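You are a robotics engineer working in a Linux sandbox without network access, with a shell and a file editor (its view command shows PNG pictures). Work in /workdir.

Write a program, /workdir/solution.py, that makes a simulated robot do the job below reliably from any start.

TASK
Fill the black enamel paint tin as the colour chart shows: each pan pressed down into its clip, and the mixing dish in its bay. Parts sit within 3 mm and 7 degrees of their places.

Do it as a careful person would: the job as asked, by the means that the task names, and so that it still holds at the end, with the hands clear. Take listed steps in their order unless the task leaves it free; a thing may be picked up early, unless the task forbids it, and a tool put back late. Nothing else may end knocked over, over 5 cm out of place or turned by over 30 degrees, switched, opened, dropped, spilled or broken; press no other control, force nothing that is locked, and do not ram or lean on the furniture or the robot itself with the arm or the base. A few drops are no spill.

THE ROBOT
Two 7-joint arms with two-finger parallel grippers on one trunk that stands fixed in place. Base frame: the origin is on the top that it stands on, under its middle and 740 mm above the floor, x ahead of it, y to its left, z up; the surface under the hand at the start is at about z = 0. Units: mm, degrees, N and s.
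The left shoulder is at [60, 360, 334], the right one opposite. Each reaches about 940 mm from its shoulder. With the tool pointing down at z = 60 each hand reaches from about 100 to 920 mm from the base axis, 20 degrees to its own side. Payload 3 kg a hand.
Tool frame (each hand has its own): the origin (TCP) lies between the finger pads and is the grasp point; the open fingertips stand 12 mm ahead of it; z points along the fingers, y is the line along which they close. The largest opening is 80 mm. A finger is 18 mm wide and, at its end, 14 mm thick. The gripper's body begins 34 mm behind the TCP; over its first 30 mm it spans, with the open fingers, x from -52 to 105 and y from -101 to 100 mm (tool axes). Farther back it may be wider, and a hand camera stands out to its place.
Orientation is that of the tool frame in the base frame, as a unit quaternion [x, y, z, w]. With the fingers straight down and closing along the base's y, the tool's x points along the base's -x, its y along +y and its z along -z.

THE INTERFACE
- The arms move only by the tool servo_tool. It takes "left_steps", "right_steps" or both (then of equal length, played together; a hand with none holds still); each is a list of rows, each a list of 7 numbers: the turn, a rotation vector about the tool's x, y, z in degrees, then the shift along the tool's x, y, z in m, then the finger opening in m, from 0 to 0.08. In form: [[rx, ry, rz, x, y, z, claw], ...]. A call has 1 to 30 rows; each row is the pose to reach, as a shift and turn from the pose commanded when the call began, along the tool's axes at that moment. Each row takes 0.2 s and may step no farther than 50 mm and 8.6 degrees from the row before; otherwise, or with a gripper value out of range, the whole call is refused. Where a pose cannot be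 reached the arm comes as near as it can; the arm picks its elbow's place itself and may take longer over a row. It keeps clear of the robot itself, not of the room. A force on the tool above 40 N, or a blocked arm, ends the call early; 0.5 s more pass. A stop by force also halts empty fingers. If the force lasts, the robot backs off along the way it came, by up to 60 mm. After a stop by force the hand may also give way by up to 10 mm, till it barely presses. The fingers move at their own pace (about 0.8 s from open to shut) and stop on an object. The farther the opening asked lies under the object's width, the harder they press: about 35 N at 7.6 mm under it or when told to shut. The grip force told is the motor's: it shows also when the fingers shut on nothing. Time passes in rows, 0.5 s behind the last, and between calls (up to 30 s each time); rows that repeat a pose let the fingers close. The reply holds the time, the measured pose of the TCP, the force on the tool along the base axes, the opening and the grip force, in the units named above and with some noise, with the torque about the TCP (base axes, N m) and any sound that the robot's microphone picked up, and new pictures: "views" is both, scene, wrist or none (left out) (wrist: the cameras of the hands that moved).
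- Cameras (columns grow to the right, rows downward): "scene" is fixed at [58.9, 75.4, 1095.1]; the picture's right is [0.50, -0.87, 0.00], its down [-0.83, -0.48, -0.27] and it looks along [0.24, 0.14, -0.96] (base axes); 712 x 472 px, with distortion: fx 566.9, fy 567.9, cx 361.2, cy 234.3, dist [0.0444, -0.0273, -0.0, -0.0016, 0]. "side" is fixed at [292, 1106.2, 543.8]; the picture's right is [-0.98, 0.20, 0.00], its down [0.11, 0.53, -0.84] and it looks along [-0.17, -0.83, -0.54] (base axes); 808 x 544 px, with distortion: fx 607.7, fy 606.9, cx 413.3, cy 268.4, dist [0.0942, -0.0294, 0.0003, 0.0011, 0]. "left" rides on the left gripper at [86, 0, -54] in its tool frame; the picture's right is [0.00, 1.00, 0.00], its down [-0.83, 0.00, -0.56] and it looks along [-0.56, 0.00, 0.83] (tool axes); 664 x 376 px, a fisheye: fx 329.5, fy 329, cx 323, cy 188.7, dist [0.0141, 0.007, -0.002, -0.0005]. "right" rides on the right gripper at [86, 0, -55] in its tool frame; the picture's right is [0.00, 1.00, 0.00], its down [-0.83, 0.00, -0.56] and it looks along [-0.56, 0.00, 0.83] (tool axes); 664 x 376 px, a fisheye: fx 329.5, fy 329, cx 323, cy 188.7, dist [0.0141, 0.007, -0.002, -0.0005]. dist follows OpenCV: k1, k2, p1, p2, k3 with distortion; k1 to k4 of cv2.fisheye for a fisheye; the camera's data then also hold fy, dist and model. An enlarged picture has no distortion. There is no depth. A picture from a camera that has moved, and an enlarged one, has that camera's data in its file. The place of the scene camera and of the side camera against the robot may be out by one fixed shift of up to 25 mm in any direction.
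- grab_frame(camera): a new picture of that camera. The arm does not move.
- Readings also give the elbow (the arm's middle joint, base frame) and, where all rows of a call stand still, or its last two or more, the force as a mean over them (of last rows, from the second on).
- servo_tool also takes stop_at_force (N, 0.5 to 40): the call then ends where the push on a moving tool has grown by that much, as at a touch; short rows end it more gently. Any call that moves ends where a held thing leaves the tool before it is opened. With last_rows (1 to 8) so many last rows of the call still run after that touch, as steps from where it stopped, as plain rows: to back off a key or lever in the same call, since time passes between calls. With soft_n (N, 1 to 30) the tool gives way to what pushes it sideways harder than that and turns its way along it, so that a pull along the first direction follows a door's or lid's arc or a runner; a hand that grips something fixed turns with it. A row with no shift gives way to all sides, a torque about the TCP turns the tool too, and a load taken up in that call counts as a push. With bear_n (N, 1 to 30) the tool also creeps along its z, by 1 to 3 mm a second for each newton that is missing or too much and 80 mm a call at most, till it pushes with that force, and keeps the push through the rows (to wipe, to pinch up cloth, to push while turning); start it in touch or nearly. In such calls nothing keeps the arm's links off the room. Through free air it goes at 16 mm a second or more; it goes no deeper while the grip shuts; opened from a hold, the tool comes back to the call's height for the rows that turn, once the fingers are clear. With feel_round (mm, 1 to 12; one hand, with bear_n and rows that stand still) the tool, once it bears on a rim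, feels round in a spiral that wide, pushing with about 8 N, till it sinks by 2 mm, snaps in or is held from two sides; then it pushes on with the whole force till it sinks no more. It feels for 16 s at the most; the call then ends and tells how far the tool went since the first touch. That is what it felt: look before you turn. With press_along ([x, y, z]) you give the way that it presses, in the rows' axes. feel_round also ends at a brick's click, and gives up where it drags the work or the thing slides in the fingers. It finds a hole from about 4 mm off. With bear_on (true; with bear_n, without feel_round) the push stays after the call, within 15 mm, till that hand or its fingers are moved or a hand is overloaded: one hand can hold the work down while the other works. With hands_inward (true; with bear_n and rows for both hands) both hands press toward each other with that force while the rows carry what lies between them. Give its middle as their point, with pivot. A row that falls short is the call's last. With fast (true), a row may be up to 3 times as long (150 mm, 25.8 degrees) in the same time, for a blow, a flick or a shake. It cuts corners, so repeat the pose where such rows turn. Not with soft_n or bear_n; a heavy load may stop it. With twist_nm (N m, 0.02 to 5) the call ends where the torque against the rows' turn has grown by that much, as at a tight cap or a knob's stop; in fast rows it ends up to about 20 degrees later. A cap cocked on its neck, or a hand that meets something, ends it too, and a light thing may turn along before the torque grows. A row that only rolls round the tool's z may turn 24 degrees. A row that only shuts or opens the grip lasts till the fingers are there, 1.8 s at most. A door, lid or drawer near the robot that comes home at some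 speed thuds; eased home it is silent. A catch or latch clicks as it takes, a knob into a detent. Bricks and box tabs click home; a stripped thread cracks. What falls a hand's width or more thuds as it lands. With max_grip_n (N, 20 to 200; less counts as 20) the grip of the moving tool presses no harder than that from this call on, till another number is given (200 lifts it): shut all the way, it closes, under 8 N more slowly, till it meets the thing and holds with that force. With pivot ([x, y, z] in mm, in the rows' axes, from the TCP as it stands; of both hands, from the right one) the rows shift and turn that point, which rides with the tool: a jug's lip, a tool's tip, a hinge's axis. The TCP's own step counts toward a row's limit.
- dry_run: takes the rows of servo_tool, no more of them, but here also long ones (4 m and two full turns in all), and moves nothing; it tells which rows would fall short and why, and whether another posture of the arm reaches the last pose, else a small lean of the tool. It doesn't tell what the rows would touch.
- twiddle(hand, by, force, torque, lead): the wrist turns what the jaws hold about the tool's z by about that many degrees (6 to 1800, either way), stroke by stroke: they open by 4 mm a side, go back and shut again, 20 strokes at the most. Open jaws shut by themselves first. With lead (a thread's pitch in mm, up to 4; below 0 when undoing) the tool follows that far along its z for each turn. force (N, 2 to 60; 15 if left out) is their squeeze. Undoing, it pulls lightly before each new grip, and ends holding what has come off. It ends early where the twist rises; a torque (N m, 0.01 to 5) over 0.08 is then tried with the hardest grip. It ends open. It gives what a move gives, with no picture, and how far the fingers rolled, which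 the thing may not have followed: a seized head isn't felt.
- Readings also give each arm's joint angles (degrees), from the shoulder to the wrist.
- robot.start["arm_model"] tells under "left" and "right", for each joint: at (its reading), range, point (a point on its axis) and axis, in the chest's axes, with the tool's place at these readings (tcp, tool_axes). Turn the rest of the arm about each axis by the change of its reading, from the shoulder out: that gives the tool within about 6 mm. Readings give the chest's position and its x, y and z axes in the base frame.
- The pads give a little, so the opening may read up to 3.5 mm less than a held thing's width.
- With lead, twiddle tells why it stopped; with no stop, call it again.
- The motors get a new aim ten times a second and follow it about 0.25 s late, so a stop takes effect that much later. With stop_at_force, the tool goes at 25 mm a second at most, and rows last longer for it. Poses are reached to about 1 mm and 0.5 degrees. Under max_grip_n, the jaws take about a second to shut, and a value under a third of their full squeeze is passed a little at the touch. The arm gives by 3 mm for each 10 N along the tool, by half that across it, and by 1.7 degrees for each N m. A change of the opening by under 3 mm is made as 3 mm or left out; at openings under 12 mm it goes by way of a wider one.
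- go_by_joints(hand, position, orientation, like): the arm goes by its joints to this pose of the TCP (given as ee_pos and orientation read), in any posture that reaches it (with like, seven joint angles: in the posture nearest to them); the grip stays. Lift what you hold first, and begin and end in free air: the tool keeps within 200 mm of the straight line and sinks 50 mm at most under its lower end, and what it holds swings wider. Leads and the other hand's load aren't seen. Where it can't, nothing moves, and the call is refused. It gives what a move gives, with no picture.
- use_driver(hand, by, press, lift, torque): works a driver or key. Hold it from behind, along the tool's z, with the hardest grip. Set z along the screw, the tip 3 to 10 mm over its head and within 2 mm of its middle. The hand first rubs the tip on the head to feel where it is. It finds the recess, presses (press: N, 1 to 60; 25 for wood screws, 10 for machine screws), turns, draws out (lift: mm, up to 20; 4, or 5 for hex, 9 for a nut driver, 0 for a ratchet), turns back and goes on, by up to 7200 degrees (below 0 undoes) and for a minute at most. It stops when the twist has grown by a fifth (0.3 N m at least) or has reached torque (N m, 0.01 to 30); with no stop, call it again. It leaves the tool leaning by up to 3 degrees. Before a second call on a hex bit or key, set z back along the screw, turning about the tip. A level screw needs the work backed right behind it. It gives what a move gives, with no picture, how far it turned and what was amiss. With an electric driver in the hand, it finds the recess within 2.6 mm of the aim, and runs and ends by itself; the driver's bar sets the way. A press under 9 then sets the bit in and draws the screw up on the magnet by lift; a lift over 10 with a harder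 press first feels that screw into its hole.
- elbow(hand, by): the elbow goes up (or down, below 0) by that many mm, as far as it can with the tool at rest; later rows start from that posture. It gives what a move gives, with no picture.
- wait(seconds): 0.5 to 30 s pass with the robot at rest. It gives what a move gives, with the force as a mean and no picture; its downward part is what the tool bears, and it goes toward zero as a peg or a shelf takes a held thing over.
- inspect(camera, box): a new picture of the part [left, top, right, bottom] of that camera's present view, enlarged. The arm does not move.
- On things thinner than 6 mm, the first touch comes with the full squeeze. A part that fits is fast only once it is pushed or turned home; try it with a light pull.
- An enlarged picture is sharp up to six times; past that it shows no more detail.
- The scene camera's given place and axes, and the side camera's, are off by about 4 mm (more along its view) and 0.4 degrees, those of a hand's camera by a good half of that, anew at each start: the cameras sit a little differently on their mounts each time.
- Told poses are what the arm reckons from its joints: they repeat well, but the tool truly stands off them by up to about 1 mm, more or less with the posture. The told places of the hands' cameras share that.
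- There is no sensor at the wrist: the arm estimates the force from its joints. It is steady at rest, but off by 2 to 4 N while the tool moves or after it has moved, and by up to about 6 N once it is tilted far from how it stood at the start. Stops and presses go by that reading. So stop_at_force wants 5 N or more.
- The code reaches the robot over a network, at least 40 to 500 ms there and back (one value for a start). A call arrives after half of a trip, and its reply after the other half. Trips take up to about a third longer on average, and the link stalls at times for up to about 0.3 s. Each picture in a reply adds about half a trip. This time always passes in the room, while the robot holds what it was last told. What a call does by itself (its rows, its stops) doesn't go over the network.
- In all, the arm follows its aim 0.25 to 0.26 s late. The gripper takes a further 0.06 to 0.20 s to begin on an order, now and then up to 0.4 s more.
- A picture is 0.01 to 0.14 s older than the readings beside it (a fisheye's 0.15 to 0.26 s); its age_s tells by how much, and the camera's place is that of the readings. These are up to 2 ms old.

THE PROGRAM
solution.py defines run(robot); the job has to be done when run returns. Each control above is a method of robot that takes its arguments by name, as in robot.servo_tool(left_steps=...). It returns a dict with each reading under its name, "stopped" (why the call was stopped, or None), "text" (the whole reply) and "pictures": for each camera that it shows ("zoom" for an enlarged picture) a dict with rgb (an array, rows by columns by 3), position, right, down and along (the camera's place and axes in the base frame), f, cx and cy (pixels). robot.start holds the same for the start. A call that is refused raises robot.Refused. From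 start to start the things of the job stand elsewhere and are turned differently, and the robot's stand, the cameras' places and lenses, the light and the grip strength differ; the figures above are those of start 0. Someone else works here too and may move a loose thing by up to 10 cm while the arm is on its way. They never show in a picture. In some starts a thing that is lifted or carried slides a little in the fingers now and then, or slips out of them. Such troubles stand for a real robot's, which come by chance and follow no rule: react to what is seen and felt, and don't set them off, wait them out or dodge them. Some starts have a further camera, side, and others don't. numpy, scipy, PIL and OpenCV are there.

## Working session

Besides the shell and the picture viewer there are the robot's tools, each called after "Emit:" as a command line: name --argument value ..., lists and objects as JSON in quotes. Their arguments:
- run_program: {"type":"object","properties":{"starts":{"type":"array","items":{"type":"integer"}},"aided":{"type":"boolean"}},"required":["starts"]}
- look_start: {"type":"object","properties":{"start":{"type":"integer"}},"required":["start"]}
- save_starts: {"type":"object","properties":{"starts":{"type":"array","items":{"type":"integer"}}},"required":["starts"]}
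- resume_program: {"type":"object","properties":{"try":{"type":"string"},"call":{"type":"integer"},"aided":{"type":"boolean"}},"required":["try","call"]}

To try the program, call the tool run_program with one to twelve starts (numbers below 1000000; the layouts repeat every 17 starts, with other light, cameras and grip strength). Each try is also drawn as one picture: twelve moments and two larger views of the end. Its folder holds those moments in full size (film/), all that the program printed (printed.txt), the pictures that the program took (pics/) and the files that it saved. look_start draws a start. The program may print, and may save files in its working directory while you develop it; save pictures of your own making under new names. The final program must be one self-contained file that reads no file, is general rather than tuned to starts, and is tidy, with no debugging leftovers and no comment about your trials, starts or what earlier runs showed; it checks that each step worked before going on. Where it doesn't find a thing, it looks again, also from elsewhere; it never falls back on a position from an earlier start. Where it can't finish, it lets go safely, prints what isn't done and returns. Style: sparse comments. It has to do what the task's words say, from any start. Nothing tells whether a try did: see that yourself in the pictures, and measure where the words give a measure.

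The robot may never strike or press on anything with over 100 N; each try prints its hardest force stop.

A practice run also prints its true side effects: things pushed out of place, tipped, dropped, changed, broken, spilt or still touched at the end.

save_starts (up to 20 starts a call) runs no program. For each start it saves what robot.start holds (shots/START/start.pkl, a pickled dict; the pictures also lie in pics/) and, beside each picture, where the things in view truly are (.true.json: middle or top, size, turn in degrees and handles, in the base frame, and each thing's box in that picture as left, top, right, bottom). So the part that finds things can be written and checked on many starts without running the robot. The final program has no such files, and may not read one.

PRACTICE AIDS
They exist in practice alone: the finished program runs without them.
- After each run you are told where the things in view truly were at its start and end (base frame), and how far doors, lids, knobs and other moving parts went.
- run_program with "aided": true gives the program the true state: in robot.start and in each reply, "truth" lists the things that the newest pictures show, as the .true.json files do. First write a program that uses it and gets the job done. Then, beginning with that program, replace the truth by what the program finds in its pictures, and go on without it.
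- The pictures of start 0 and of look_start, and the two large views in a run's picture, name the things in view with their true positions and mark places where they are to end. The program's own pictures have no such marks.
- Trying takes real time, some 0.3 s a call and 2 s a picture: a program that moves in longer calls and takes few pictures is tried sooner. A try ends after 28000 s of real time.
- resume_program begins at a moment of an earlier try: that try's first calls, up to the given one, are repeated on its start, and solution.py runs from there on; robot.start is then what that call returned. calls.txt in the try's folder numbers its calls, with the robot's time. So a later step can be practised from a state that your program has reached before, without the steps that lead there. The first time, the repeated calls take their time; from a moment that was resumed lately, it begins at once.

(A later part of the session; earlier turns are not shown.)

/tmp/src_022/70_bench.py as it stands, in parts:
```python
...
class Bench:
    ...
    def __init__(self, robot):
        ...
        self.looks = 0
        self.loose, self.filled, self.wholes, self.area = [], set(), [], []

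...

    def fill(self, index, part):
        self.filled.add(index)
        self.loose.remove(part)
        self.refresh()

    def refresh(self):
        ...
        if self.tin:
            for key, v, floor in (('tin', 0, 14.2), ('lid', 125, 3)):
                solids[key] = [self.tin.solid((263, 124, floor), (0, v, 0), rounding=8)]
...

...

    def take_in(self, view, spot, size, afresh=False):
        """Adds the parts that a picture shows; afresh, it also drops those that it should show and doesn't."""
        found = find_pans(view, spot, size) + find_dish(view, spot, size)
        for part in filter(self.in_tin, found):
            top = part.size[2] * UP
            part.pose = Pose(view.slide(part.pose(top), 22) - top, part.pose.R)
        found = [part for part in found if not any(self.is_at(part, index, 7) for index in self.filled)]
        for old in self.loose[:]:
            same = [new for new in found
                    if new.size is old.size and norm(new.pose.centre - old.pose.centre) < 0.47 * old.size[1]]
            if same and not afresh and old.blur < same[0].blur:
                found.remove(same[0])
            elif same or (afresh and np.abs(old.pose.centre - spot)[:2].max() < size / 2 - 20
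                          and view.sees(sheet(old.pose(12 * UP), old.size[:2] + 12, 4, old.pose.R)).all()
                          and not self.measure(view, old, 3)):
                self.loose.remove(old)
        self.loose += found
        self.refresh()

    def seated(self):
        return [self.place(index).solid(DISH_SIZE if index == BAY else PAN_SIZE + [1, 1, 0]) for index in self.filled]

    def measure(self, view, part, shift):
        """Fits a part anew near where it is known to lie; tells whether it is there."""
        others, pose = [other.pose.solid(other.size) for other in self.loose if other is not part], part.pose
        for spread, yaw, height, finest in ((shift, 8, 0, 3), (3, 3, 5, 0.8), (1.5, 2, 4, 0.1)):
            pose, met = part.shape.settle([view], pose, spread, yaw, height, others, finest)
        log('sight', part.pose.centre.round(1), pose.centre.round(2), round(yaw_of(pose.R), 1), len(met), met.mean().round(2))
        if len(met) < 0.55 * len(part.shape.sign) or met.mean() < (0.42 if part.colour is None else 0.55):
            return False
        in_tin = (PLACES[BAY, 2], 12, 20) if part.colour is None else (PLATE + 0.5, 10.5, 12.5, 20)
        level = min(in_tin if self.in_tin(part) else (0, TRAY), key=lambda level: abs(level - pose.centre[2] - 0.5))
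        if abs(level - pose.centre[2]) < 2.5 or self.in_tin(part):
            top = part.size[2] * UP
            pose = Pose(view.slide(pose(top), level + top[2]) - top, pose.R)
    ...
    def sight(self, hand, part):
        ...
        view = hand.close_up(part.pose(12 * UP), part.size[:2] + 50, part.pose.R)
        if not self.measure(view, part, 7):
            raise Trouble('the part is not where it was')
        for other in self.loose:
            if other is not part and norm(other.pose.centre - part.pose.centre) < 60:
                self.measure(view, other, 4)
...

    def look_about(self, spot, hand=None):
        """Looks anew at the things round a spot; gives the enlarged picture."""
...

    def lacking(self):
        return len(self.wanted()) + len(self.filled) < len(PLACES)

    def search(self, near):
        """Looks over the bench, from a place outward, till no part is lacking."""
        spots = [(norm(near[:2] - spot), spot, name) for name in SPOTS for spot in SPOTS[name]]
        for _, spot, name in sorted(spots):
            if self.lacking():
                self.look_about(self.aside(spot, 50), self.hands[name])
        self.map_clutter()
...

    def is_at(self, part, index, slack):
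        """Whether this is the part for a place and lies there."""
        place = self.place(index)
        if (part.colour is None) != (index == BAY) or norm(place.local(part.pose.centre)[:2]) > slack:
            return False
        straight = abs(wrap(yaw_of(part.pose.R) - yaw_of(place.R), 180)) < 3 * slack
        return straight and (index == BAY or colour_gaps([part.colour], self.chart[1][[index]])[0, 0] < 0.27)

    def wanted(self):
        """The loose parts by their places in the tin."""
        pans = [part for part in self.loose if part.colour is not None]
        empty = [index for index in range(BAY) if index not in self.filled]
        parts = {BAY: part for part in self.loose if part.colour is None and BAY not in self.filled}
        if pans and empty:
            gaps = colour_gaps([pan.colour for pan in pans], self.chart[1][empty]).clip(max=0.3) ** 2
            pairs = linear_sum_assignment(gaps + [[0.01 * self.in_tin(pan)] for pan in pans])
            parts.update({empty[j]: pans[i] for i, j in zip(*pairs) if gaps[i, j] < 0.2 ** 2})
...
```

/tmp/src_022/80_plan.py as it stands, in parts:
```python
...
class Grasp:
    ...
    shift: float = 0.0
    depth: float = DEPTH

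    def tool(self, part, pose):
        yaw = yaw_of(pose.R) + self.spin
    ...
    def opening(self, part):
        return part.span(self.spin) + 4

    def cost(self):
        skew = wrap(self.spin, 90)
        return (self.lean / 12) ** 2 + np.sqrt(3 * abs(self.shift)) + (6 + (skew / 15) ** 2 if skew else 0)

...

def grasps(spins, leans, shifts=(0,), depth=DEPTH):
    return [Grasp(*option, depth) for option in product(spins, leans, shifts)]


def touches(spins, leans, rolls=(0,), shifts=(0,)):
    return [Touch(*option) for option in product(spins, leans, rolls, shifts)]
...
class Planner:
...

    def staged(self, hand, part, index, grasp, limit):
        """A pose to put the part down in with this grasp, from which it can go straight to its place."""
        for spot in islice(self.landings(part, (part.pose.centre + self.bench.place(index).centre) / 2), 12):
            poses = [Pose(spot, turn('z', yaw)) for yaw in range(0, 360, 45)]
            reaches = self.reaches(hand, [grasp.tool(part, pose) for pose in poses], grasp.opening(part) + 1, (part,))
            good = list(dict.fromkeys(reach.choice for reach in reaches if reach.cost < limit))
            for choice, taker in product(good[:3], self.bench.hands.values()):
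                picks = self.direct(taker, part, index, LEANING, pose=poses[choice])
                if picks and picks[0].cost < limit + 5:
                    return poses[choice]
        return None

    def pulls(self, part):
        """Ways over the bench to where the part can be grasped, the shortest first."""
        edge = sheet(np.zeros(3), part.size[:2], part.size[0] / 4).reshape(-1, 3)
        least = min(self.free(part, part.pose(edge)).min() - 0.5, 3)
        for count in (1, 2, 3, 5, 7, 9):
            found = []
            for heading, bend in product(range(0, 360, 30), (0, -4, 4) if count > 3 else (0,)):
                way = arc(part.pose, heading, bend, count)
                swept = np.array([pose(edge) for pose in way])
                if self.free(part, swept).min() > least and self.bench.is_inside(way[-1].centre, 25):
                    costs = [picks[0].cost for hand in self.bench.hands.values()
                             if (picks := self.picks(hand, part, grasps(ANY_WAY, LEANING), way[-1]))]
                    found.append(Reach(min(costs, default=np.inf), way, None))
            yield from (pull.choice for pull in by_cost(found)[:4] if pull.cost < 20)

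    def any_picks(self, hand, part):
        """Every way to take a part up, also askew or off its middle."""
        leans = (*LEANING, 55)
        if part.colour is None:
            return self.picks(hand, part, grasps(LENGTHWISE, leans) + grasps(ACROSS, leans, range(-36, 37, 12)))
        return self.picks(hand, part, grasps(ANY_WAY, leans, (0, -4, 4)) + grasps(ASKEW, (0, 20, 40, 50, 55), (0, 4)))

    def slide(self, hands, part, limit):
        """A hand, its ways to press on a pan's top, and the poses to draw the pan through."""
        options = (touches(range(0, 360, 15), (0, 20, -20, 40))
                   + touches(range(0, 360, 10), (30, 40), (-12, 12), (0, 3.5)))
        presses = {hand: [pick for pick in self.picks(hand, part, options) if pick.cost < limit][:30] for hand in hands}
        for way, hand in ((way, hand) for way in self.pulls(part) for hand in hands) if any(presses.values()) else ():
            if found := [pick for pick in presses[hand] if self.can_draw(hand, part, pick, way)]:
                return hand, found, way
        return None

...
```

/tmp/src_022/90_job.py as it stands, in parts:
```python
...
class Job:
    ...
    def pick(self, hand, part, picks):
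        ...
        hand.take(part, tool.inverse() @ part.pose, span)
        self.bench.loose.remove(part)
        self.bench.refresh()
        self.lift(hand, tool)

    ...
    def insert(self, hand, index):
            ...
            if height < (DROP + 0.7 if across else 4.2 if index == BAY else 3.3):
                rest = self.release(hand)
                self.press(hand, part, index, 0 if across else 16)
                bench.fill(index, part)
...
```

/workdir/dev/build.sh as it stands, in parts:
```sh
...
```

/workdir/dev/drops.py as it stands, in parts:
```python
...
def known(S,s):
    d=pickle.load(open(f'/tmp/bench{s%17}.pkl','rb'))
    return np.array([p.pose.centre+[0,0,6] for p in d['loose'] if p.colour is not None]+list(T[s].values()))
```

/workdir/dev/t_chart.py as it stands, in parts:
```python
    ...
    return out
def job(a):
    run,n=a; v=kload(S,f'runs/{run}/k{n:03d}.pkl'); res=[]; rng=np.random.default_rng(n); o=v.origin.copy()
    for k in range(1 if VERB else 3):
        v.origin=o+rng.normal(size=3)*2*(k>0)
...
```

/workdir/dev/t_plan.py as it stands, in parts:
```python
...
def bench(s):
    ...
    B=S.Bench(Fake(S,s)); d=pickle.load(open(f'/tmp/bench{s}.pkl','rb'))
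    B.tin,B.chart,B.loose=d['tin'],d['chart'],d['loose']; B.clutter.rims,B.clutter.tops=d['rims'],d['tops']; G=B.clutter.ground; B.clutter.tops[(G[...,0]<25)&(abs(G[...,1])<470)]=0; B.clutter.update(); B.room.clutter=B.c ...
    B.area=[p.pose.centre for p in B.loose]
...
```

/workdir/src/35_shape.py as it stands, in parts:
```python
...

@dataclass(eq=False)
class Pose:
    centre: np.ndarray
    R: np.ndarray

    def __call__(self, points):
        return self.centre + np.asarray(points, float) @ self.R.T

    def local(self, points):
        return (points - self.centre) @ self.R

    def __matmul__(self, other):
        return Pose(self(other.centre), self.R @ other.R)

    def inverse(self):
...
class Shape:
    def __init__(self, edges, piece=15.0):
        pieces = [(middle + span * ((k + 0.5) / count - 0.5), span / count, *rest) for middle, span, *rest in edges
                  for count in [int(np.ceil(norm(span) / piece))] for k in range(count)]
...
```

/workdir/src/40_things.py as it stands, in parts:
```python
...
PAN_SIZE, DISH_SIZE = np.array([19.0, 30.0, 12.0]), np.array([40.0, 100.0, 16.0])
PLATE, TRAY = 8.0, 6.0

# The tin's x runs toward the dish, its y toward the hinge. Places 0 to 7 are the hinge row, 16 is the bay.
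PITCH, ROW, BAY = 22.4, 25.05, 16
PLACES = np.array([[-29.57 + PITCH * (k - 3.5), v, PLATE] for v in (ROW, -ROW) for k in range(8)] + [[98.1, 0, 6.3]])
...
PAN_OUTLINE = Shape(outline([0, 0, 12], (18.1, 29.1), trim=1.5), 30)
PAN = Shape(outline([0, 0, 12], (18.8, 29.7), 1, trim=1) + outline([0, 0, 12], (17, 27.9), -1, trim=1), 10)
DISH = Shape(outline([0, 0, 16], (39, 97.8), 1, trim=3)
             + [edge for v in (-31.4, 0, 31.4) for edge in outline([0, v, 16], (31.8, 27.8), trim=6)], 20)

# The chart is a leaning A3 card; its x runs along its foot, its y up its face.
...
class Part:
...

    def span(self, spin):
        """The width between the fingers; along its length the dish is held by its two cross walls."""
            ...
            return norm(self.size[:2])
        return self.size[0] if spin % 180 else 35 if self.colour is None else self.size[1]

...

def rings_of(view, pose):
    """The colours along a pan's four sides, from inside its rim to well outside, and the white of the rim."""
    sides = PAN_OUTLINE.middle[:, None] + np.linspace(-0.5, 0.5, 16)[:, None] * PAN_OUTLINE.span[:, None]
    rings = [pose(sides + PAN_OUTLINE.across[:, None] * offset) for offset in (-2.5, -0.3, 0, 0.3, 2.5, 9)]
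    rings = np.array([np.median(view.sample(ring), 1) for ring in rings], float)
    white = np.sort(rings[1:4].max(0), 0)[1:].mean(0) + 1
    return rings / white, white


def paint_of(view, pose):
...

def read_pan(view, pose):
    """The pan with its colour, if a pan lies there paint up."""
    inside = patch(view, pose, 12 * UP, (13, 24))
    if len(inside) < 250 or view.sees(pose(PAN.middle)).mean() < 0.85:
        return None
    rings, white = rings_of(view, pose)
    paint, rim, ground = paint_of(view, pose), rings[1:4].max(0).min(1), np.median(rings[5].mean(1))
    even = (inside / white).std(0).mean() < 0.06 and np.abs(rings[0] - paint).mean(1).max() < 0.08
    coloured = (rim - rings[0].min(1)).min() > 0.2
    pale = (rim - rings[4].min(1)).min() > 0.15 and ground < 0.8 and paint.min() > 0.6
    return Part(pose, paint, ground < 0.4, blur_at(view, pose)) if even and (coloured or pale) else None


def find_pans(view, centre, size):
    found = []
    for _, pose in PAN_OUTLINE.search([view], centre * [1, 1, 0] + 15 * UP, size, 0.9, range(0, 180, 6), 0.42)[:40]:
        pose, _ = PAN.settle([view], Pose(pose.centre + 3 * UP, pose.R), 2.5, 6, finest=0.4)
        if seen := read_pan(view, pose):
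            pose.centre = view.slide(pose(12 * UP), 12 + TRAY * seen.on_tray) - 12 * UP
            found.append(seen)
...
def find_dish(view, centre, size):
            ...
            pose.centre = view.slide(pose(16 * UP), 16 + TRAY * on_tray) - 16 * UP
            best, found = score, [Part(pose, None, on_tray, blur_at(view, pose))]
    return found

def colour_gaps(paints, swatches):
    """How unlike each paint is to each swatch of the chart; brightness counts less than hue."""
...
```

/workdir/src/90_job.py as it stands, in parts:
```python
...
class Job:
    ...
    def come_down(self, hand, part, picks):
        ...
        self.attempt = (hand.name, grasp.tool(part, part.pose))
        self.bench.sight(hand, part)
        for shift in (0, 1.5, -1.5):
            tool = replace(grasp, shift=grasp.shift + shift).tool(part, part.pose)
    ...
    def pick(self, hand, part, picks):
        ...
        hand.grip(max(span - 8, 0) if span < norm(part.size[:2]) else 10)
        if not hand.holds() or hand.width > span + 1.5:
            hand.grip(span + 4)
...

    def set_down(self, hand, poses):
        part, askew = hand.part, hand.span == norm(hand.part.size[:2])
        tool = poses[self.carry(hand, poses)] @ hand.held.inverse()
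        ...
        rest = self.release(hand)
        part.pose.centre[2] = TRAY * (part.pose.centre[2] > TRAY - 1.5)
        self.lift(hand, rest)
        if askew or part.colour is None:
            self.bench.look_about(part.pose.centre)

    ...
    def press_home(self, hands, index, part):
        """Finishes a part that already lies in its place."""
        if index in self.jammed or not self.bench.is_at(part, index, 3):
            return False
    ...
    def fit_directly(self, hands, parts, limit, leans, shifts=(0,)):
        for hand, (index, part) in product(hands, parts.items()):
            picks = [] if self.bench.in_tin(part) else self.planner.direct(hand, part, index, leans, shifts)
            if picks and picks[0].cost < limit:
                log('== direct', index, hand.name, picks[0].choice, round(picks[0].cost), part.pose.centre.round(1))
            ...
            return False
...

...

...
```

```bash
cd /workdir && python3 - <<'E'
import sys; sys.path.insert(0,'dev')
from ed import *
# ---- shapes
sub('35_shape.py','''    def __init__(self, edges, piece=15.0):
''','''    def __init__(self, edges, piece=15.0, size=None):
        self.size = size
''')
f='40_things.py'
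sub(f,'''PAN = Shape(outline([0, 0, 12], (18.8, 29.7), 1, trim=1) + outline([0, 0, 12], (17, 27.9), -1, trim=1), 10)
''','''PAN = Shape(outline([0, 0, 12], (18.8, 29.7), 1, trim=1) + outline([0, 0, 12], (17, 27.9), -1, trim=1), 10, PAN_SIZE)
''')
sub(f,'''(31.8, 27.8), trim=6)], 20)
''','''(31.8, 27.8), trim=6)], 20, DISH_SIZE)
# A pan that lies paint down, and one on its side with the paint toward its x.
FLIPPED, TIPPED = (Shape(outline(size[2] * UP, size - 0.25, trim=1) + outline(0 * UP, size - 0.25, facing=1, trim=1), 10, size)
                   for size in (PAN_SIZE, PAN_SIZE[::-1]))
''')
s=open('src/'+f).read(); a=s.index('@dataclass(eq=False)\nclass Part'); b=s.index('    def span(self')
s=s[:a]+'''@dataclass(eq=False)
class Part:
    """A pan or the dish. A stray lies on the tin, askew or tumbled."""
    shape: Shape
    pose: Pose
    colour: np.ndarray = None
    blur: float = 0.0
    stray: bool = False

    @property
    def size(self):
        return self.shape.size

'''+s[b:]; open('src/'+f,'w').write(s)
sub(f,'35 if self.colour is None else','35 if self.shape is DISH else')
fn(f,'rings_of','''
def rings_of(view, pose):
    """The colours along a pan's four sides: inside its rim, on it, outside it and well away; all relative to the rim."""
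    sides = PAN_OUTLINE.middle[:, None] + np.linspace(-0.5, 0.5, 16)[:, None] * PAN_OUTLINE.span[:, None]
    rings = [pose(sides + PAN_OUTLINE.across[:, None] * offset) for offset in (-2.5, -1.2, -0.7, -0.3, 0, 0.3, 2.5, 9)]
    inner, *rim, outer, ground = np.array([np.median(view.sample(ring), 1) for ring in rings], float)
    white = np.sort(np.max(rim, 0), 0)[1:].mean(0) + 1
    return np.array([inner, np.max(rim, 0), outer, ground]) / white, white
''')
fn(f,'read_pan','''
def read_pan(view, pose):
    """The pan at its true height, if one lies there."""
    inside = patch(view, pose, 12 * UP, (13, 24))
    if len(inside) < 250 or view.sees(pose(PAN.middle)).mean() < 0.85:
        return None
    (inner, rim, outer, ground), white = rings_of(view, pose)
    paint, ground = paint_of(view, pose), np.median(ground.mean(1))
    even = (inside / white).std(0).mean() < 0.06 and np.abs(inner - paint).mean(1).max() < 0.08
    coloured = (rim.min(1) - inner.min(1)).min() > 0.2
    pale = (rim.min(1) - outer.min(1)).min() > 0.15 and ground < 0.8 and paint.min() > 0.6
    if not even or not (coloured or pale):
        return None
    pose = Pose(view.slide(pose(12 * UP), 12 + TRAY * (ground < 0.4)) - 12 * UP, pose.R)
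    return Part(PAN, pose, paint, blur_at(view, pose)) if paint.min() < BARE else Part(FLIPPED, pose, stray=True)
''')
fn(f,'find_pans','''
def find_pans(view, centre, size):
    peaks = PAN_OUTLINE.search([view], centre * [1, 1, 0] + 15 * UP, size, 0.9, range(0, 180, 6), 0.42)[:40]
    poses = [PAN.settle([view], pose.moved(3 * UP), 2.5, 6, finest=0.4)[0] for _, pose in peaks]
    return [pan for pose in poses if (pan := read_pan(view, pose))]
''')
sub(f,'[Part(pose, None, on_tray, blur_at(view, pose))]','[Part(DISH, pose, blur=blur_at(view, pose))]')
sub(f,'PLATE, TRAY = 8.0, 6.0\n','''PLATE, TRAY = 8.0, 6.0
# Even white paint is darker than this share of the bare pan's brightness.
BARE = 0.95
''')
sub(f,'def colour_gaps(','''def find_blocks(views, shapes, centre, size, may_lie):
    """Shapes at any height and tilt in pictures from several sides, as (score, shape, pose)."""
    peaks = [(score, shape, pose.moved(level * UP)) for shape, level in product(shapes, range(0, 22, 4))
             for score, pose in shape.search(views, centre * [1, 1, 0] + (level + shape.size[2]) * UP, size, 1.0,
                                             range(0, 180, 4), 0.38)]
    tried, found = [], []
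    for score, shape, pose in sorted(peaks, key=lambda peak: -peak[0]):
        if len(tried) > 15 or not may_lie(shape, pose) or any(
                shape is other and norm((pose.centre - centre)[:2]) < 5 for other, centre in tried):
            continue
        tried.append((shape, pose.centre))
        for shift, tilt, finest in ((3, 18, 1.3), (1.5, 7, 0.3)):
            pose, met = shape.fit(views, pose, shift * np.eye(3), np.r_[pose.R.T[:2], [UP / 3]] * tilt, finest=finest)
        tops = [patch(view, pose, shape.size[2] * UP, shape.size[:2] - 4).sum(1) + 30 for view in views]
        uneven = [np.abs(np.log(top / np.median(top))).clip(max=0.15).mean() for top in tops if len(top) > 100]
        if len(met) > 20 and uneven and (shape is DISH or np.mean(uneven) < 0.075) and may_lie(shape, pose):
            found.append((score + np.sort(met)[:int(0.6 * len(met))].mean(), shape, pose))
    return found


def paint_side(views, pose):
    """1 if a tipped pan's paint seems to face its x, else -1."""
    walls = {1: [0.4], -1: [0.4]}
    for view, side in product(views, walls):
        wall = Pose(pose([6 * side, 0, 9.5]), pose.R @ turn('y', 90 * side))
        if wall.local(view.origin)[2] > 0.15 * norm(view.origin - wall.centre):
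            face, top = patch(view, wall, 0 * UP, (9, 22)), patch(view, pose, 19 * UP, (8, 24))
            if len(face) and len(top):
                walls[side] += [(np.median(face, 0) / np.median(top, 0)).min()] * 3
    return min(walls, key=lambda side: np.mean(walls[side]))


def colour_gaps(''')
# ---- bench
f='70_bench.py'
sub(f,"self.loose, self.filled, self.wholes, self.area = [], set(), [], []","self.loose, self.filled, self.wholes, self.area, self.misses = [], set(), [], [], []")
sub(f,"('lid', 125, 3)","('lid', 125, 14.2)")
sub(f,'''            for key, v, floor in (('tin', 0, 14.2), ('lid', 125, 14.2)):
                solids[key] = [self.tin.solid((263, 124, floor), (0, v, 0), rounding=8)]''','''            for key, v in (('tin', 0), ('lid', 125)):
                solids[key] = [self.tin.solid((263, 124, 14.2), (0, v, 0), rounding=8)]''')
fn(f,'take_in','''
    def take_in(self, view, spot, size, afresh=False):
        """Adds the parts that a picture shows; afresh, it also drops those that it should show and doesn't."""
        found = find_pans(view, spot, size) + find_dish(view, spot, size)
        for part in found:
            if self.over_tin(part.pose):
                top = part.size[2] * UP
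                part.pose = Pose(view.slide(part.pose(top), 22) - top, part.pose.R)
            part.stray |= self.over_tin(part.pose) or self.missed(part.pose) > 1
        found = [part for part in found if not any(self.is_at(part, index, 7) for index in self.filled)]
        for old in self.loose[:]:
            same = [new for new in found if (new.shape is DISH) == (old.shape is DISH)
                    and norm(new.pose.centre - old.pose.centre) < 0.47 * old.size[1]]
            if same and not afresh and not old.stray and (same[0].stray or old.blur < same[0].blur):
                found.remove(same[0])
            elif same or (afresh and not old.stray and np.abs(old.pose.centre - spot)[:2].max() < size / 2 - 20
                          and view.sees(sheet(old.pose(12 * UP), old.size[:2] + 12, 4, old.pose.R)).all()
                          and not self.measure(view, old, 3)):
                self.loose.remove(old)
        self.loose += found
        self.refresh()

    def missed(self, pose):
        """How often a part was expected here and not got."""
        return sum(norm((pose.centre - spot)[:2]) < 7 for spot in self.misses)
''')
sub(f,'''(0.42 if part.colour is None else 0.55):
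            return False
        in_tin = (PLACES[BAY, 2], 12, 20) if part.colour is None else (PLATE + 0.5, 10.5, 12.5, 20)
        level = min(in_tin if self.in_tin(part) else (0, TRAY), key=lambda level: abs(level - pose.centre[2] - 0.5))
        if abs(level - pose.centre[2]) < 2.5 or self.in_tin(part):
''','''(0.42 if part.shape is DISH else 0.55):
            return False
        level = TRAY * (pose.centre[2] + 0.5 > TRAY / 2)
        if abs(level - pose.centre[2]) < 2.5:
''')
sub(f,'''        if not self.measure(view, part, 7):
            raise''','''        if not self.measure(view, part, 7):
            self.misses.append(part.pose.centre)
            raise''')
sub(f,"if other is not part and norm(other.pose.centre - part.pose.centre) < 60:","if other is not part and not other.stray and norm(other.pose.centre - part.pose.centre) < 60:")
fn(f,'look_about','''
    def view_with_either(self, hand, spot, size, **options):
        for one in sorted(self.hands.values(), key=lambda one: one is not hand):
            if (views := self.view_spot(self.use(one), spot, size, **options)) or one.part:
                return views
        return []

    def look_about(self, spot, hand=None):
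        """Looks anew at the things round a spot; gives the enlarged picture."""
        views = self.view_with_either(hand or self.hand, self.aside(spot, 20), 300, distances=(300, 360, 420))
        if not views:
            return None
        self.track_tin(views)
        self.take_in(views[1], spot, 300, afresh=True)
        return views[1]

    def may_lie(self, shape, pose):
        """Whether a stray could rest so: on something, amid the work, and where no other part is."""
        middle, bottom = pose(shape.size[2] / 2 * UP), sheet(pose.centre, shape.size[:2], 3, pose.R)
        parts = self.seated() + [part.pose.solid(part.size) for part in self.loose]
        borne = pose.centre[2] < 12.5 or any(solid.distance(bottom).min() < 3 for solid in
                                             parts + self.room.solids['tin'] + self.room.solids['lid'])
        return (borne and pose.centre[2] > (3.5 if self.over_tin(pose) else -3) and self.is_inside(middle, 90)
                and all(solid.distance(middle) > 3 for solid in parts))

    def examine(self, spot):
        """Looks at a spot from three sides for a stray, and gives the likeliest."""
        aim = self.aside(spot, 10)
        views = [view for yaw in (0, 120, 240) for view in self.view_with_either(
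            self.hand, aim, 280, distances=(300, 360), slants=(24,), yaws=range(yaw, yaw + 61, 30))[1:]]
        old = [part for part in self.loose if part.stray and norm((part.pose.centre - spot)[:2]) < 100]
        self.loose = [part for part in self.loose if part not in old]
        lacking = self.lacking()
        shapes = [DISH] * (BAY in lacking) + [FLIPPED, TIPPED] * bool(lacking - {BAY})
        found = [(score - 0.1 * self.missed(pose), shape, pose)
                 for score, shape, pose in find_blocks(views, shapes, spot, 280, self.may_lie) if len(views) > 1]
        score, shape, pose = max(found, key=lambda block: block[0], default=(0, None, None))
        log('examine', len(views), [(round(b[0], 2), b[1].size[0], b[2].centre.round()) for b in sorted(found, key=lambda b: -b[0])[:3]])
        part = None
        if score > 0.82:
            part = self.stray_at(views, shape, pose, old)
            self.loose.append(part)
        self.refresh()
        return part

    def stray_at(self, views, shape, pose, old):
        """Tells which way up a stray lies, and takes it as level under its top's middle."""
        if shape is TIPPED:
            known = [np.sign(part.pose.R[:, 0] @ pose.R[:, 0]) for part in old
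                     if part.shape is TIPPED and norm(part.pose.centre - pose.centre) < 30]
            pose = pose.moved(spin=180 * ((known[0] if known else paint_side(views, pose)) < 0))
        elif shape is FLIPPED:
            seeing = [view for view in views if view.sees(pose(12 * UP))]
            shape = PAN if min((paint_of(view, pose).min() for view in seeing), default=0) < BARE - 0.03 else shape
        top = shape.size[2] * UP
        return Part(shape, Pose(pose(top) - top + UP, turn('z', yaw_of(pose.R))), stray=True)
''')
fn(f,'lacking','''
    def lacking(self):
        return set(range(len(PLACES))) - self.filled - set(self.wanted())

    def nameless(self):
        """The strays that may be a lacking pan."""
        wanted = self.wanted().values()
        return [part for part in self.loose if part.stray and part not in wanted and self.lacking() - {BAY}]
''')
fn(f,'search','''
    def search(self, trail):
        """Looks along a trail and then over the bench, nearest places first, till a lacking part shows up."""
        spots = sorted(((self.aside(spot, 50), self.hands[name]) for name in SPOTS for spot in SPOTS[name]),
                       key=lambda pair: norm(pair[0] - trail[0]))
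        for spot, hand in [(spot, None) for spot in trail] + spots:
            if self.lacking() and not self.nameless():
                self.look_about(spot, hand)
            if self.lacking() and not self.nameless() and self.is_inside(spot, 90):
                self.examine(spot)
        self.map_clutter()
''')
fn(f,'in_tin','''
    def over_tin(self, pose):
        """Whether a place is over the tin or its open lid."""
        return bool(self.tin) and (np.abs(self.tin.local(pose.centre)[:2] - [0, 62]) < (131, 124)).all()
''')
fn(f,'is_at','''
    def is_at(self, part, index, slack):
        """Whether this is the part for a place and lies there."""
        place = self.place(index)
        if norm(place.local(part.pose.centre)[:2]) > slack or abs(wrap(yaw_of(part.pose.R) - yaw_of(place.R), 180)) > 3 * slack:
            return False
        if index == BAY:
            return part.shape is DISH
        return part.colour is not None and colour_gaps([part.colour], self.chart[1][[index]])[0, 0] < 0.27
''')
sub(f,"if part.colour is None and BAY not in self.filled}","if part.shape is DISH and BAY not in self.filled}")
sub(f,"0.01 * self.in_tin(pan)","0.01 * pan.stray")
# ---- plan
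f='80_plan.py'
sub(f,"        return part.span(self.spin) + 4\n","        return part.span(self.spin) + (8 if part.stray else 4)\n")
fn(f,'staged','''
    def staged(self, hand, part, index, grasp, limit):
        """A pose to put the part down in with this grasp, from which it can go to its place, or else be rolled."""
        goal = part.pose if index is None else self.bench.place(index)
        for spot in islice(self.landings(part, (part.pose.centre + goal.centre) / 2), 12):
            poses = [Pose(spot, turn('z', yaw)) for yaw in range(0, 360, 45)]
            reaches = self.reaches(hand, [grasp.tool(part, pose) for pose in poses], grasp.opening(part) + 1, (part,))
            good = list(dict.fromkeys(reach.choice for reach in reaches if reach.cost < limit))
            for choice, taker in product(good[:3], self.bench.hands.values()):
                picks = (self.picks(taker, part, rolling(part)[1], poses[choice]) if index is None
                         else self.direct(taker, part, index, LEANING, pose=poses[choice]))
                if picks and picks[0].cost < limit + 5:
                    return poses[choice]
        return None

    def roll(self, hand, part):
        """Picks of a tumbled pan, and poses to put it down in from which it tips onto its next face."""
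        tilt, options = rolling(part)
        picks = [pick for pick in self.picks(hand, part, options) if pick.cost < 50]
        edge = part.size[0] / 2 * np.sin(np.radians(tilt)) * UP
        for spot in islice(self.landings(part, part.pose.centre), 10):
            poses = [Pose(spot + edge, turn('z', yaw) @ turn('y', -tilt)) for yaw in range(0, 360, 30)]
            for grasp in dict.fromkeys(pick.choice for pick in picks):
                hold = part.pose.inverse() @ grasp.tool(part, part.pose)
                reaches = self.reaches(hand, [pose @ hold for pose in poses], grasp.opening(part), (part,))
                if reaches and reaches[0].cost < 25:
                    return [pick for pick in picks if pick.choice == grasp], poses
        return None
''')
sub(f,'def touches(','''def rolling(part):
    """How far to lift a tumbled pan's x side to bring its paint up a quarter turn, and the grasps that allow it."""
    tilt, depth = (55, 9) if part.shape is TIPPED else (75, 6.5)
    leans = np.arange(tilt - 25, 51, 10)
    return tilt, grasps((0,), leans, (0, 3), depth) + grasps((180,), leans - tilt, (0, -3), depth)


def touches(''')
fn(f,'any_picks','''
    def any_picks(self, hand, part):
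        """Every way to take a part up, also askew or off its middle."""
        leans = (*LEANING, 55)
        if part.shape is DISH:
            options = grasps(LENGTHWISE, leans) + grasps(ACROSS, leans, range(-36, 37, 12))
        else:
            options = grasps(ANY_WAY, leans, (0, -4, 4)) + grasps(ASKEW, (0, 20, 40, 50, 55), (0, 4))
        if part.stray:
            options += grasps(ANY_WAY, EASY, (0, -4, 4), SHALLOW)
        return self.picks(hand, part, options)

    def is_clear(self, part):
        """Whether a part lies clear of all else, and so flat."""
        return self.free(part, sheet(part.pose.centre, part.size[:2], 3, part.pose.R)).min() > 0
''')
sub(f,"(6 + (skew / 15) ** 2 if skew else 0)","(6 + (skew / 15) ** 2 if skew else 0) + 2 * (self.depth < DEPTH)")
# ---- job
f='90_job.py'
sub(f,"        self.bench.sight(hand, part)\n","        if not part.stray:\n            self.bench.sight(hand, part)\n")
sub(f,"hand.width > span + 1.5:","hand.width > span + 1.5 + 2 * part.stray:")
sub(f,'''        part.pose.centre[2] = TRAY * (part.pose.centre[2] > TRAY - 1.5)
        self.lift(hand, rest)
        if askew or part.colour is None:
''','''        part.pose.centre[2] = TRAY * (hand.aim.centre[2] - 12 - tool.centre[2] > TRAY - 1.5)
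        self.lift(hand, rest)
        if askew or part.stray or part.shape is DISH:
''')
sub(f,"TRAY * (hand.aim.centre[2] - 12 - tool.centre[2] > TRAY - 1.5)","TRAY * (rest.centre[2] - tool.centre[2] > TRAY - 1.5)")
sub(f,"            picks = [] if self.bench.in_tin(part) else self.planner.direct(hand, part, index, leans, shifts)\n","            picks = self.planner.direct(hand, part, index, leans, shifts)\n")
sub(f,"if index == BAY or self.bench.in_tin(part) or easiest","if index == BAY or part.stray or easiest")
sub(f,"if index in self.jammed or not self.bench.is_at(part, index, 3):","if index is None or index in self.jammed or not self.bench.is_at(part, index, 3):")
fn(f,'advance','''
    def rescue(self, hands, index, part):
        """Puts a stray down in the open, rolling it over if it is tumbled."""
        self.tries[index] += 1
        part = self.bench.examine(part.pose.centre)
        if not part:
            return True
        self.bench.misses.append(part.pose.centre)
        for hand in hands if part.shape in (FLIPPED, TIPPED) and self.planner.is_clear(part) else ():
            if plan := self.planner.roll(hand, part):
                log('== roll', hand.name, plan[0][0].choice, part.size, part.pose.centre.round(1), plan[1][0].centre.round())
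                self.pick(hand, part, plan[0])
                self.set_down(hand, plan[1], TIPPED if part.shape is FLIPPED else PAN)
                return True
        return any(self.bring_out(hands, BAY if part.shape is DISH else None, part, limit) for limit in (30, 60, 130))

    def advance(self, hands, parts):
        """Does the easiest thing that brings one of the parts on; tells whether there was any."""
        return (self.fit_directly(hands, parts, 20, EASY) or self.fit_directly(hands, parts, 26, LEANING)
                or any(self.fit_directly(hands, parts, limit + 12, LEANING, (0, -3, 3))
                       or any(self.bring_out(hands, *item, limit) for item in parts.items())
                       for limit in (25, 45, 80, 130)))
''')
sub(f,"    def set_down(self, hand, poses):\n","    def set_down(self, hand, poses, becomes=None):\n")
sub(f,"        part.pose.centre[2] = TRAY * (rest","        part.shape = becomes or part.shape\n        part.pose.centre[2] = TRAY * (rest")
fn(f,'step','''
    def step(self):
        """Does the next thing: strays first, the dish last. Tells whether there was any."""
        bench = self.bench
        if not bench.room.clutter:
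            return False
        hands = sorted(bench.hands.values(), key=lambda hand: hand is not bench.hand)
        todo = [(index, part) for index, part in [*bench.wanted().items(), *product([None], bench.nameless())]
                if self.tries[index] < (24 if index is None else 10)]
        if any(self.press_home(hands, *item) or self.rescue(hands, *item) for item in todo if item[1].stray):
            return True
        parts = {index: part for index, part in todo if not part.stray}
        dish = {BAY: parts.pop(BAY)} if BAY in parts else {}
        return self.advance(hands, parts) or self.advance(hands, dish)
''')
sub(f,'''        if bench.room.clutter:
            bench.look_about(spot)
        if lost:
            bench.search(spot)
        elif hand.part:
''','''        if lost:
            source = hand.taken[1].centre
            bench.search(np.linspace(spot, source, int(norm(spot - source) / 120) + 2))
        elif bench.room.clutter:
            bench.look_about(spot)
        if hand.part:
''')
sub(f,"bench.search(bench.tin.centre)","bench.search([bench.tin([0, 60, 0])])")
E
grep -n "in_tin\|colour is None\|on_tray" src/*.py; dev/build.sh
```

```text
src/40_things.py:154:            on_tray = len(ground) > 0 and np.median(ground) < 0.4 * np.median(body)
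src/40_things.py:155:            pose.centre = view.slide(pose(16 * UP), 16 + TRAY * on_tray) - 16 * UP
built
```

```bash
cd /workdir && python3 - <<'E'
import sys; sys.path.insert(0,'dev')
from ed import *
f='80_plan.py'
sub(f,"        return part.span(self.spin) + (8 if part.stray else 4)\n","        return part.span(self.spin) + self.margin\n")
sub(f,"    depth: float = DEPTH\n","    depth: float = DEPTH\n    margin: float = 4.0\n")
sub(f,"        return (self.lean / 12) ** 2 + np.sqrt(3 * abs(self.shift)) + (6 + (skew / 15) ** 2 if skew else 0) + 2 * (self.depth < DEPTH)",
"""        return ((self.lean / 12) ** 2 + np.sqrt(3 * abs(self.shift)) + (6 + (skew / 15) ** 2 if skew else 0)
                + 2 * (self.depth < DEPTH) - (self.margin - 4) / 2)""")
sub(f,'''def grasps(spins, leans, shifts=(0,), depth=DEPTH):
    return [Grasp(*option, depth) for''','''def grasps(spins, leans, shifts=(0,), depth=DEPTH, margin=4.0):
    return [Grasp(*option, depth, margin) for''')
sub(f,"grasps((0,), leans, (0, 3), depth) + grasps((180,), leans - tilt, (0, -3), depth)","grasps((0,), leans, (0, 3), depth, 8) + grasps((180,), leans - tilt, (0, -3), depth, 8)")
sub(f,"            options += grasps(ANY_WAY, EASY, (0, -4, 4), SHALLOW)\n","            options += [replace(grasp, depth=depth, margin=8) for grasp in options for depth in (DEPTH, SHALLOW)]\n")
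f='90_job.py'
sub(f,"        self.bench.loose.remove(part)\n        self.bench.refresh()\n        self.lift(hand, tool)","        self.bench.take_out(part)\n        self.lift(hand, tool)")
sub(f,"                rest = self.release(hand)\n                self.press(","                rest, part.stray = self.release(hand), True\n                self.press(")
sub('70_bench.py','''    def fill(self, index, part):
        self.filled.add(index)
        self.loose.remove(part)
        self.refresh()
''','''    def take_out(self, part):
        self.loose.remove(part)
        self.misses = [spot for spot in self.misses if norm(spot - part.pose.centre) > 12]
        self.refresh()

    def fill(self, index, part):
        self.filled.add(index)
        self.take_out(part)
''')
E
cat dev/t_study2.py; grep -n "Part(" dev/*.py | head
```

```text
import sys,time; sys.path.insert(0,'dev')
from kv import *
from fake import Fake
from multiprocessing import Pool
cv2.setNumThreads(1)
np.set_printoptions(suppress=True,linewidth=200)
S=loadsrc('70')
ORDER='lemon orange scarlet rose violet cobalt sky teal lime forest ochre sienna maroon grey black white dish'.split()
def survey_views(S,run):
    n=0
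    for l in open(f'/workdir/runs/{run}/log.txt'):
        if l.startswith('picture'): n+=1
        if l.startswith('find tin'): break
    vs=[kload(S,f'/workdir/runs/{run}/k{k:03d}.pkl') for k in range(1,n+1)]
    pairs=[];charts=[];i=0
    while i<n:
        if i+1<n and vs[i+1].fisheye is None: pairs+=vs[i:i+2]; i+=2
        else: charts.append(vs[i]); i+=1
    calib(S,vs); return pairs,charts
def job(s):
    out=[]; S.log=lambda *a: out.append(' '.join(map(str,a))) if a[0].strip() else None
    vs,cs=survey_views(S,f'{RUN}_start{s}'); th=truth(s%17); t=time.time()
    B=S.Bench(Fake(S,s%17))
    B.chart=max([c for v in cs if (c:=S.find_chart(v))],key=lambda c:c[2])
    B.study(vs); w=B.wanted()
    err={ORDER[k]:(p.pose.centre+6*S.UP-th[ORDER[k]]['centre']).round() .tolist() for k,p in w.items() if ORDER[k] in th}
    print(s,round(time.time()-t),out,len(w),'dish',[p.pose.centre.round() for p in B.loose if p.colour is None],{k:e for k,e in err.items() if S.norm(np.array(e))>3.5},flush=True)
    pickle.dump(dict(tin=B.tin,chart=B.chart,loose=B.loose,rims=B.clutter.rims,tops=B.clutter.tops),open(f'/tmp/bench{s}.pkl','wb'))
if __name__=='__main__':
    RUN=sys.argv[1]
    with Pool(2) as P: R=P.map(job,eval(sys.argv[2]),1)
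dev/t_near.py:8:    p=S.Part(S.Pose(np.array([*xy,0.]),np.eye(3)),np.ones(3)); b=np.degrees(np.arctan2(xy[1]-360,xy[0]-60))
```

```bash
cd /workdir && python3 - <<'E'
s=open('dev/t_study2.py').read()
s=s.replace("def job(s):\n","def job(a):\n    RUN,s=a\n")
s=s.replace("    print(s,round(time.time()-t),out,len(w),'dish',[p.pose.centre.round() for p in B.loose if p.colour is None],",
"    g=S.colour_gaps([w[k].colour for k in w if k<16],B.chart[1]); d=g.diagonal() if len(g)==16 else g.min(1)\n    print(s,round(time.time()-t),len(w),len(B.loose),'stray',[p.pose.centre.round() for p in B.loose if p.stray],'white',15 in w and w[15].colour.min().round(2),'gap',d.max().round(2),'margin',(np.sort(g,1)[:,1]-d).min().round(2),")
s=s.replace("loose=B.loose,","loose=[(p.pose.centre,p.pose.R,p.colour) for p in B.loose if not p.stray],").replace("/tmp/bench{s}.pkl","/workdir/benches/new{s%17}.pkl")
s=s[:s.index("    RUN=sys.argv[1]")]+"""    A=[(f.split('/')[-1][:3],int(f.split('start')[1])) for r in sys.argv[1:] for f in sorted(glob.glob(f'/workdir/runs/{r}_start*'))]
    with Pool(2) as P: R=P.map(job,A,1)
"""
open('dev/t_study2.py','w').write(s)
s=open('dev/t_plan.py').read()
s=s.replace("/tmp/bench{s}.pkl","/workdir/benches/new{s}.pkl").replace("d['chart'],d['loose']","d['chart'],[S.Part(S.DISH if c is None else S.PAN,S.Pose(p,R),c) for p,R,c in d['loose']]")
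open('dev/t_plan.py','w').write(s)
s=open('dev/drops.py').read()
s=s.replace("f'/tmp/bench{s%17}.pkl'","f'/workdir/benches/new{s%17}.pkl'").replace("p.pose.centre+[0,0,6] for p in d['loose'] if p.colour is not None","p+[0,0,6] for p,R,c in d['loose'] if c is not None")
open('dev/drops.py','w').write(s)
E
time python3 dev/t_study2.py 021 022 023
```

```text
20 49 17 17 stray [] white 0.88 gap 0.07 margin 0.08 {}
18 49 17 17 stray [] white 0.83 gap 0.07 margin 0.07 {}
27 45 17 17 stray [] white 0.86 gap 0.06 margin 0.04 {}
30 47 17 17 stray [] white 0.86 gap 0.05 margin 0.05 {}
32 46 17 17 stray [] white 0.8 gap 0.07 margin 0.08 {}
34 46 17 18 stray [] white 0.82 gap 0.09 margin 0.08 {}
41 45 17 17 stray [] white 0.81 gap 0.09 margin 0.07 {}
43 45 17 17 stray [] white 0.83 gap 0.09 margin 0.08 {}
46 43 17 17 stray [] white 0.8 gap 0.08 margin 0.07 {}
48 42 17 17 stray [] white 0.82 gap 0.06 margin 0.05 {}
53 46 17 17 stray [] white 0.82 gap 0.07 margin 0.08 {}
62 46 17 17 stray [] white 0.83 gap 0.11 margin 0.09 {}
0 44 17 18 stray [] white 0.86 gap 0.1 margin 0.07 {}
1 45 17 17 stray [] white 0.77 gap 0.1 margin 0.06 {}
4 46 17 17 stray [] white 0.82 gap 0.07 margin 0.08 {}
5 47 17 17 stray [] white 0.9 gap 0.07 margin 0.09 {}
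6 48 17 17 stray [] white 0.78 gap 0.08 margin 0.07 {}
7 46 17 17 stray [] white 0.83 gap 0.09 margin 0.06 {}
8 45 17 17 stray [] white 0.84 gap 0.08 margin 0.09 {}
9 44 17 18 stray [] white 0.86 gap 0.11 margin 0.06 {}
10 44 17 17 stray [] white 0.8 gap 0.09 margin 0.05 {}
13 45 17 17 stray [] white 0.82 gap 0.08 margin 0.06 {}
15 47 17 17 stray [] white 0.77 gap 0.09 margin 0.06 {}
16 46 17 17 stray [] white 0.89 gap 0.05 margin 0.06 {}
Still running in the background as job /tmp/bash_jobs.1000/3628780acaee (pid 10665).
```

```bash
cd /workdir && sleep 45; cat /tmp/bash_jobs.1000/3628780acaee/stdout | tail -7; cat > /tmp/main_res.py <<'E'


def run(robot):
    job = Job(robot); B = job.bench; B.survey(0)
    rng = np.random.default_rng(int(abs(B.tin.centre[0]) * 1000))
    easy = [i for i, p in B.wanted().items() if i != BAY and any((k := job.planner.direct(h, p, i, EASY)) and k[0].cost < 20 for h in B.hands.values())]
    chosen = [int(i) for i in rng.permutation(easy)[:5]] + [BAY]
    log('CHOSEN', chosen); print('chosen', [NAMES[i] for i in chosen])
    for i in range(17):
        if i not in chosen: job.tries[i] = 10
    dropped = set(); plain = job.insert
    def insert(hand, index):
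        if index not in dropped:
            dropped.add(index)
            at = B.tin([rng.uniform(-125, 125), rng.choice([-55, -25, 0, 25, 55, 120]), 0])
            if len(dropped) % 3 == 0 and index != BAY: at = next(job.planner.landings(hand.part, hand.tool.centre))
            job.carry(hand, [Pose(at + (rng.uniform(50, 95) if index != BAY else 14) * UP, turn('z', y + rng.uniform(0, 90))) for y in (0, 90, 180, 270)])
            hand.grip(45); hand.grip(20)
            log('DROP', index, at.round(), hand.tool.centre.round())
        plain(hand, index)
    job.insert = insert
    job.rethink = lambda attempt: B.search([B.tin([0, 60, 0])]) if attempt == 0 else None
    try:
        print('doubt', job.work(), 'missing', [NAMES[i] for i in chosen if i not in B.filled])
    finally:
        job.let_go()
E
dev/build.sh /tmp/main_res.py; python3 - <<'E'
import pickle,numpy as np
for s in (0,9):
    d=pickle.load(open(f'/workdir/benches/new{s}.pkl','rb')); print([(p.round().tolist(),c.round(2).tolist()) for p,R,c in d['loose'] if c is not None and c.min()>.55],[p.round() for p,R,c in d['loose'] if c is None])
E
```

```text
9 44 17 18 stray [] white 0.86 gap 0.11 margin 0.06 {}
10 44 17 17 stray [] white 0.8 gap 0.09 margin 0.05 {}
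13 45 17 17 stray [] white 0.82 gap 0.08 margin 0.06 {}
15 47 17 17 stray [] white 0.77 gap 0.09 margin 0.06 {}
16 46 17 17 stray [] white 0.89 gap 0.05 margin 0.06 {}
18 45 17 17 stray [] white 0.83 gap 0.06 margin 0.07 {}
2 46 17 17 stray [] white 0.79 gap 0.11 margin 0.05 {}
builtTraceback (most recent call last):
  File "<stdin>", line 3, in <module>
ModuleNotFoundError: No module named 'sol'
```

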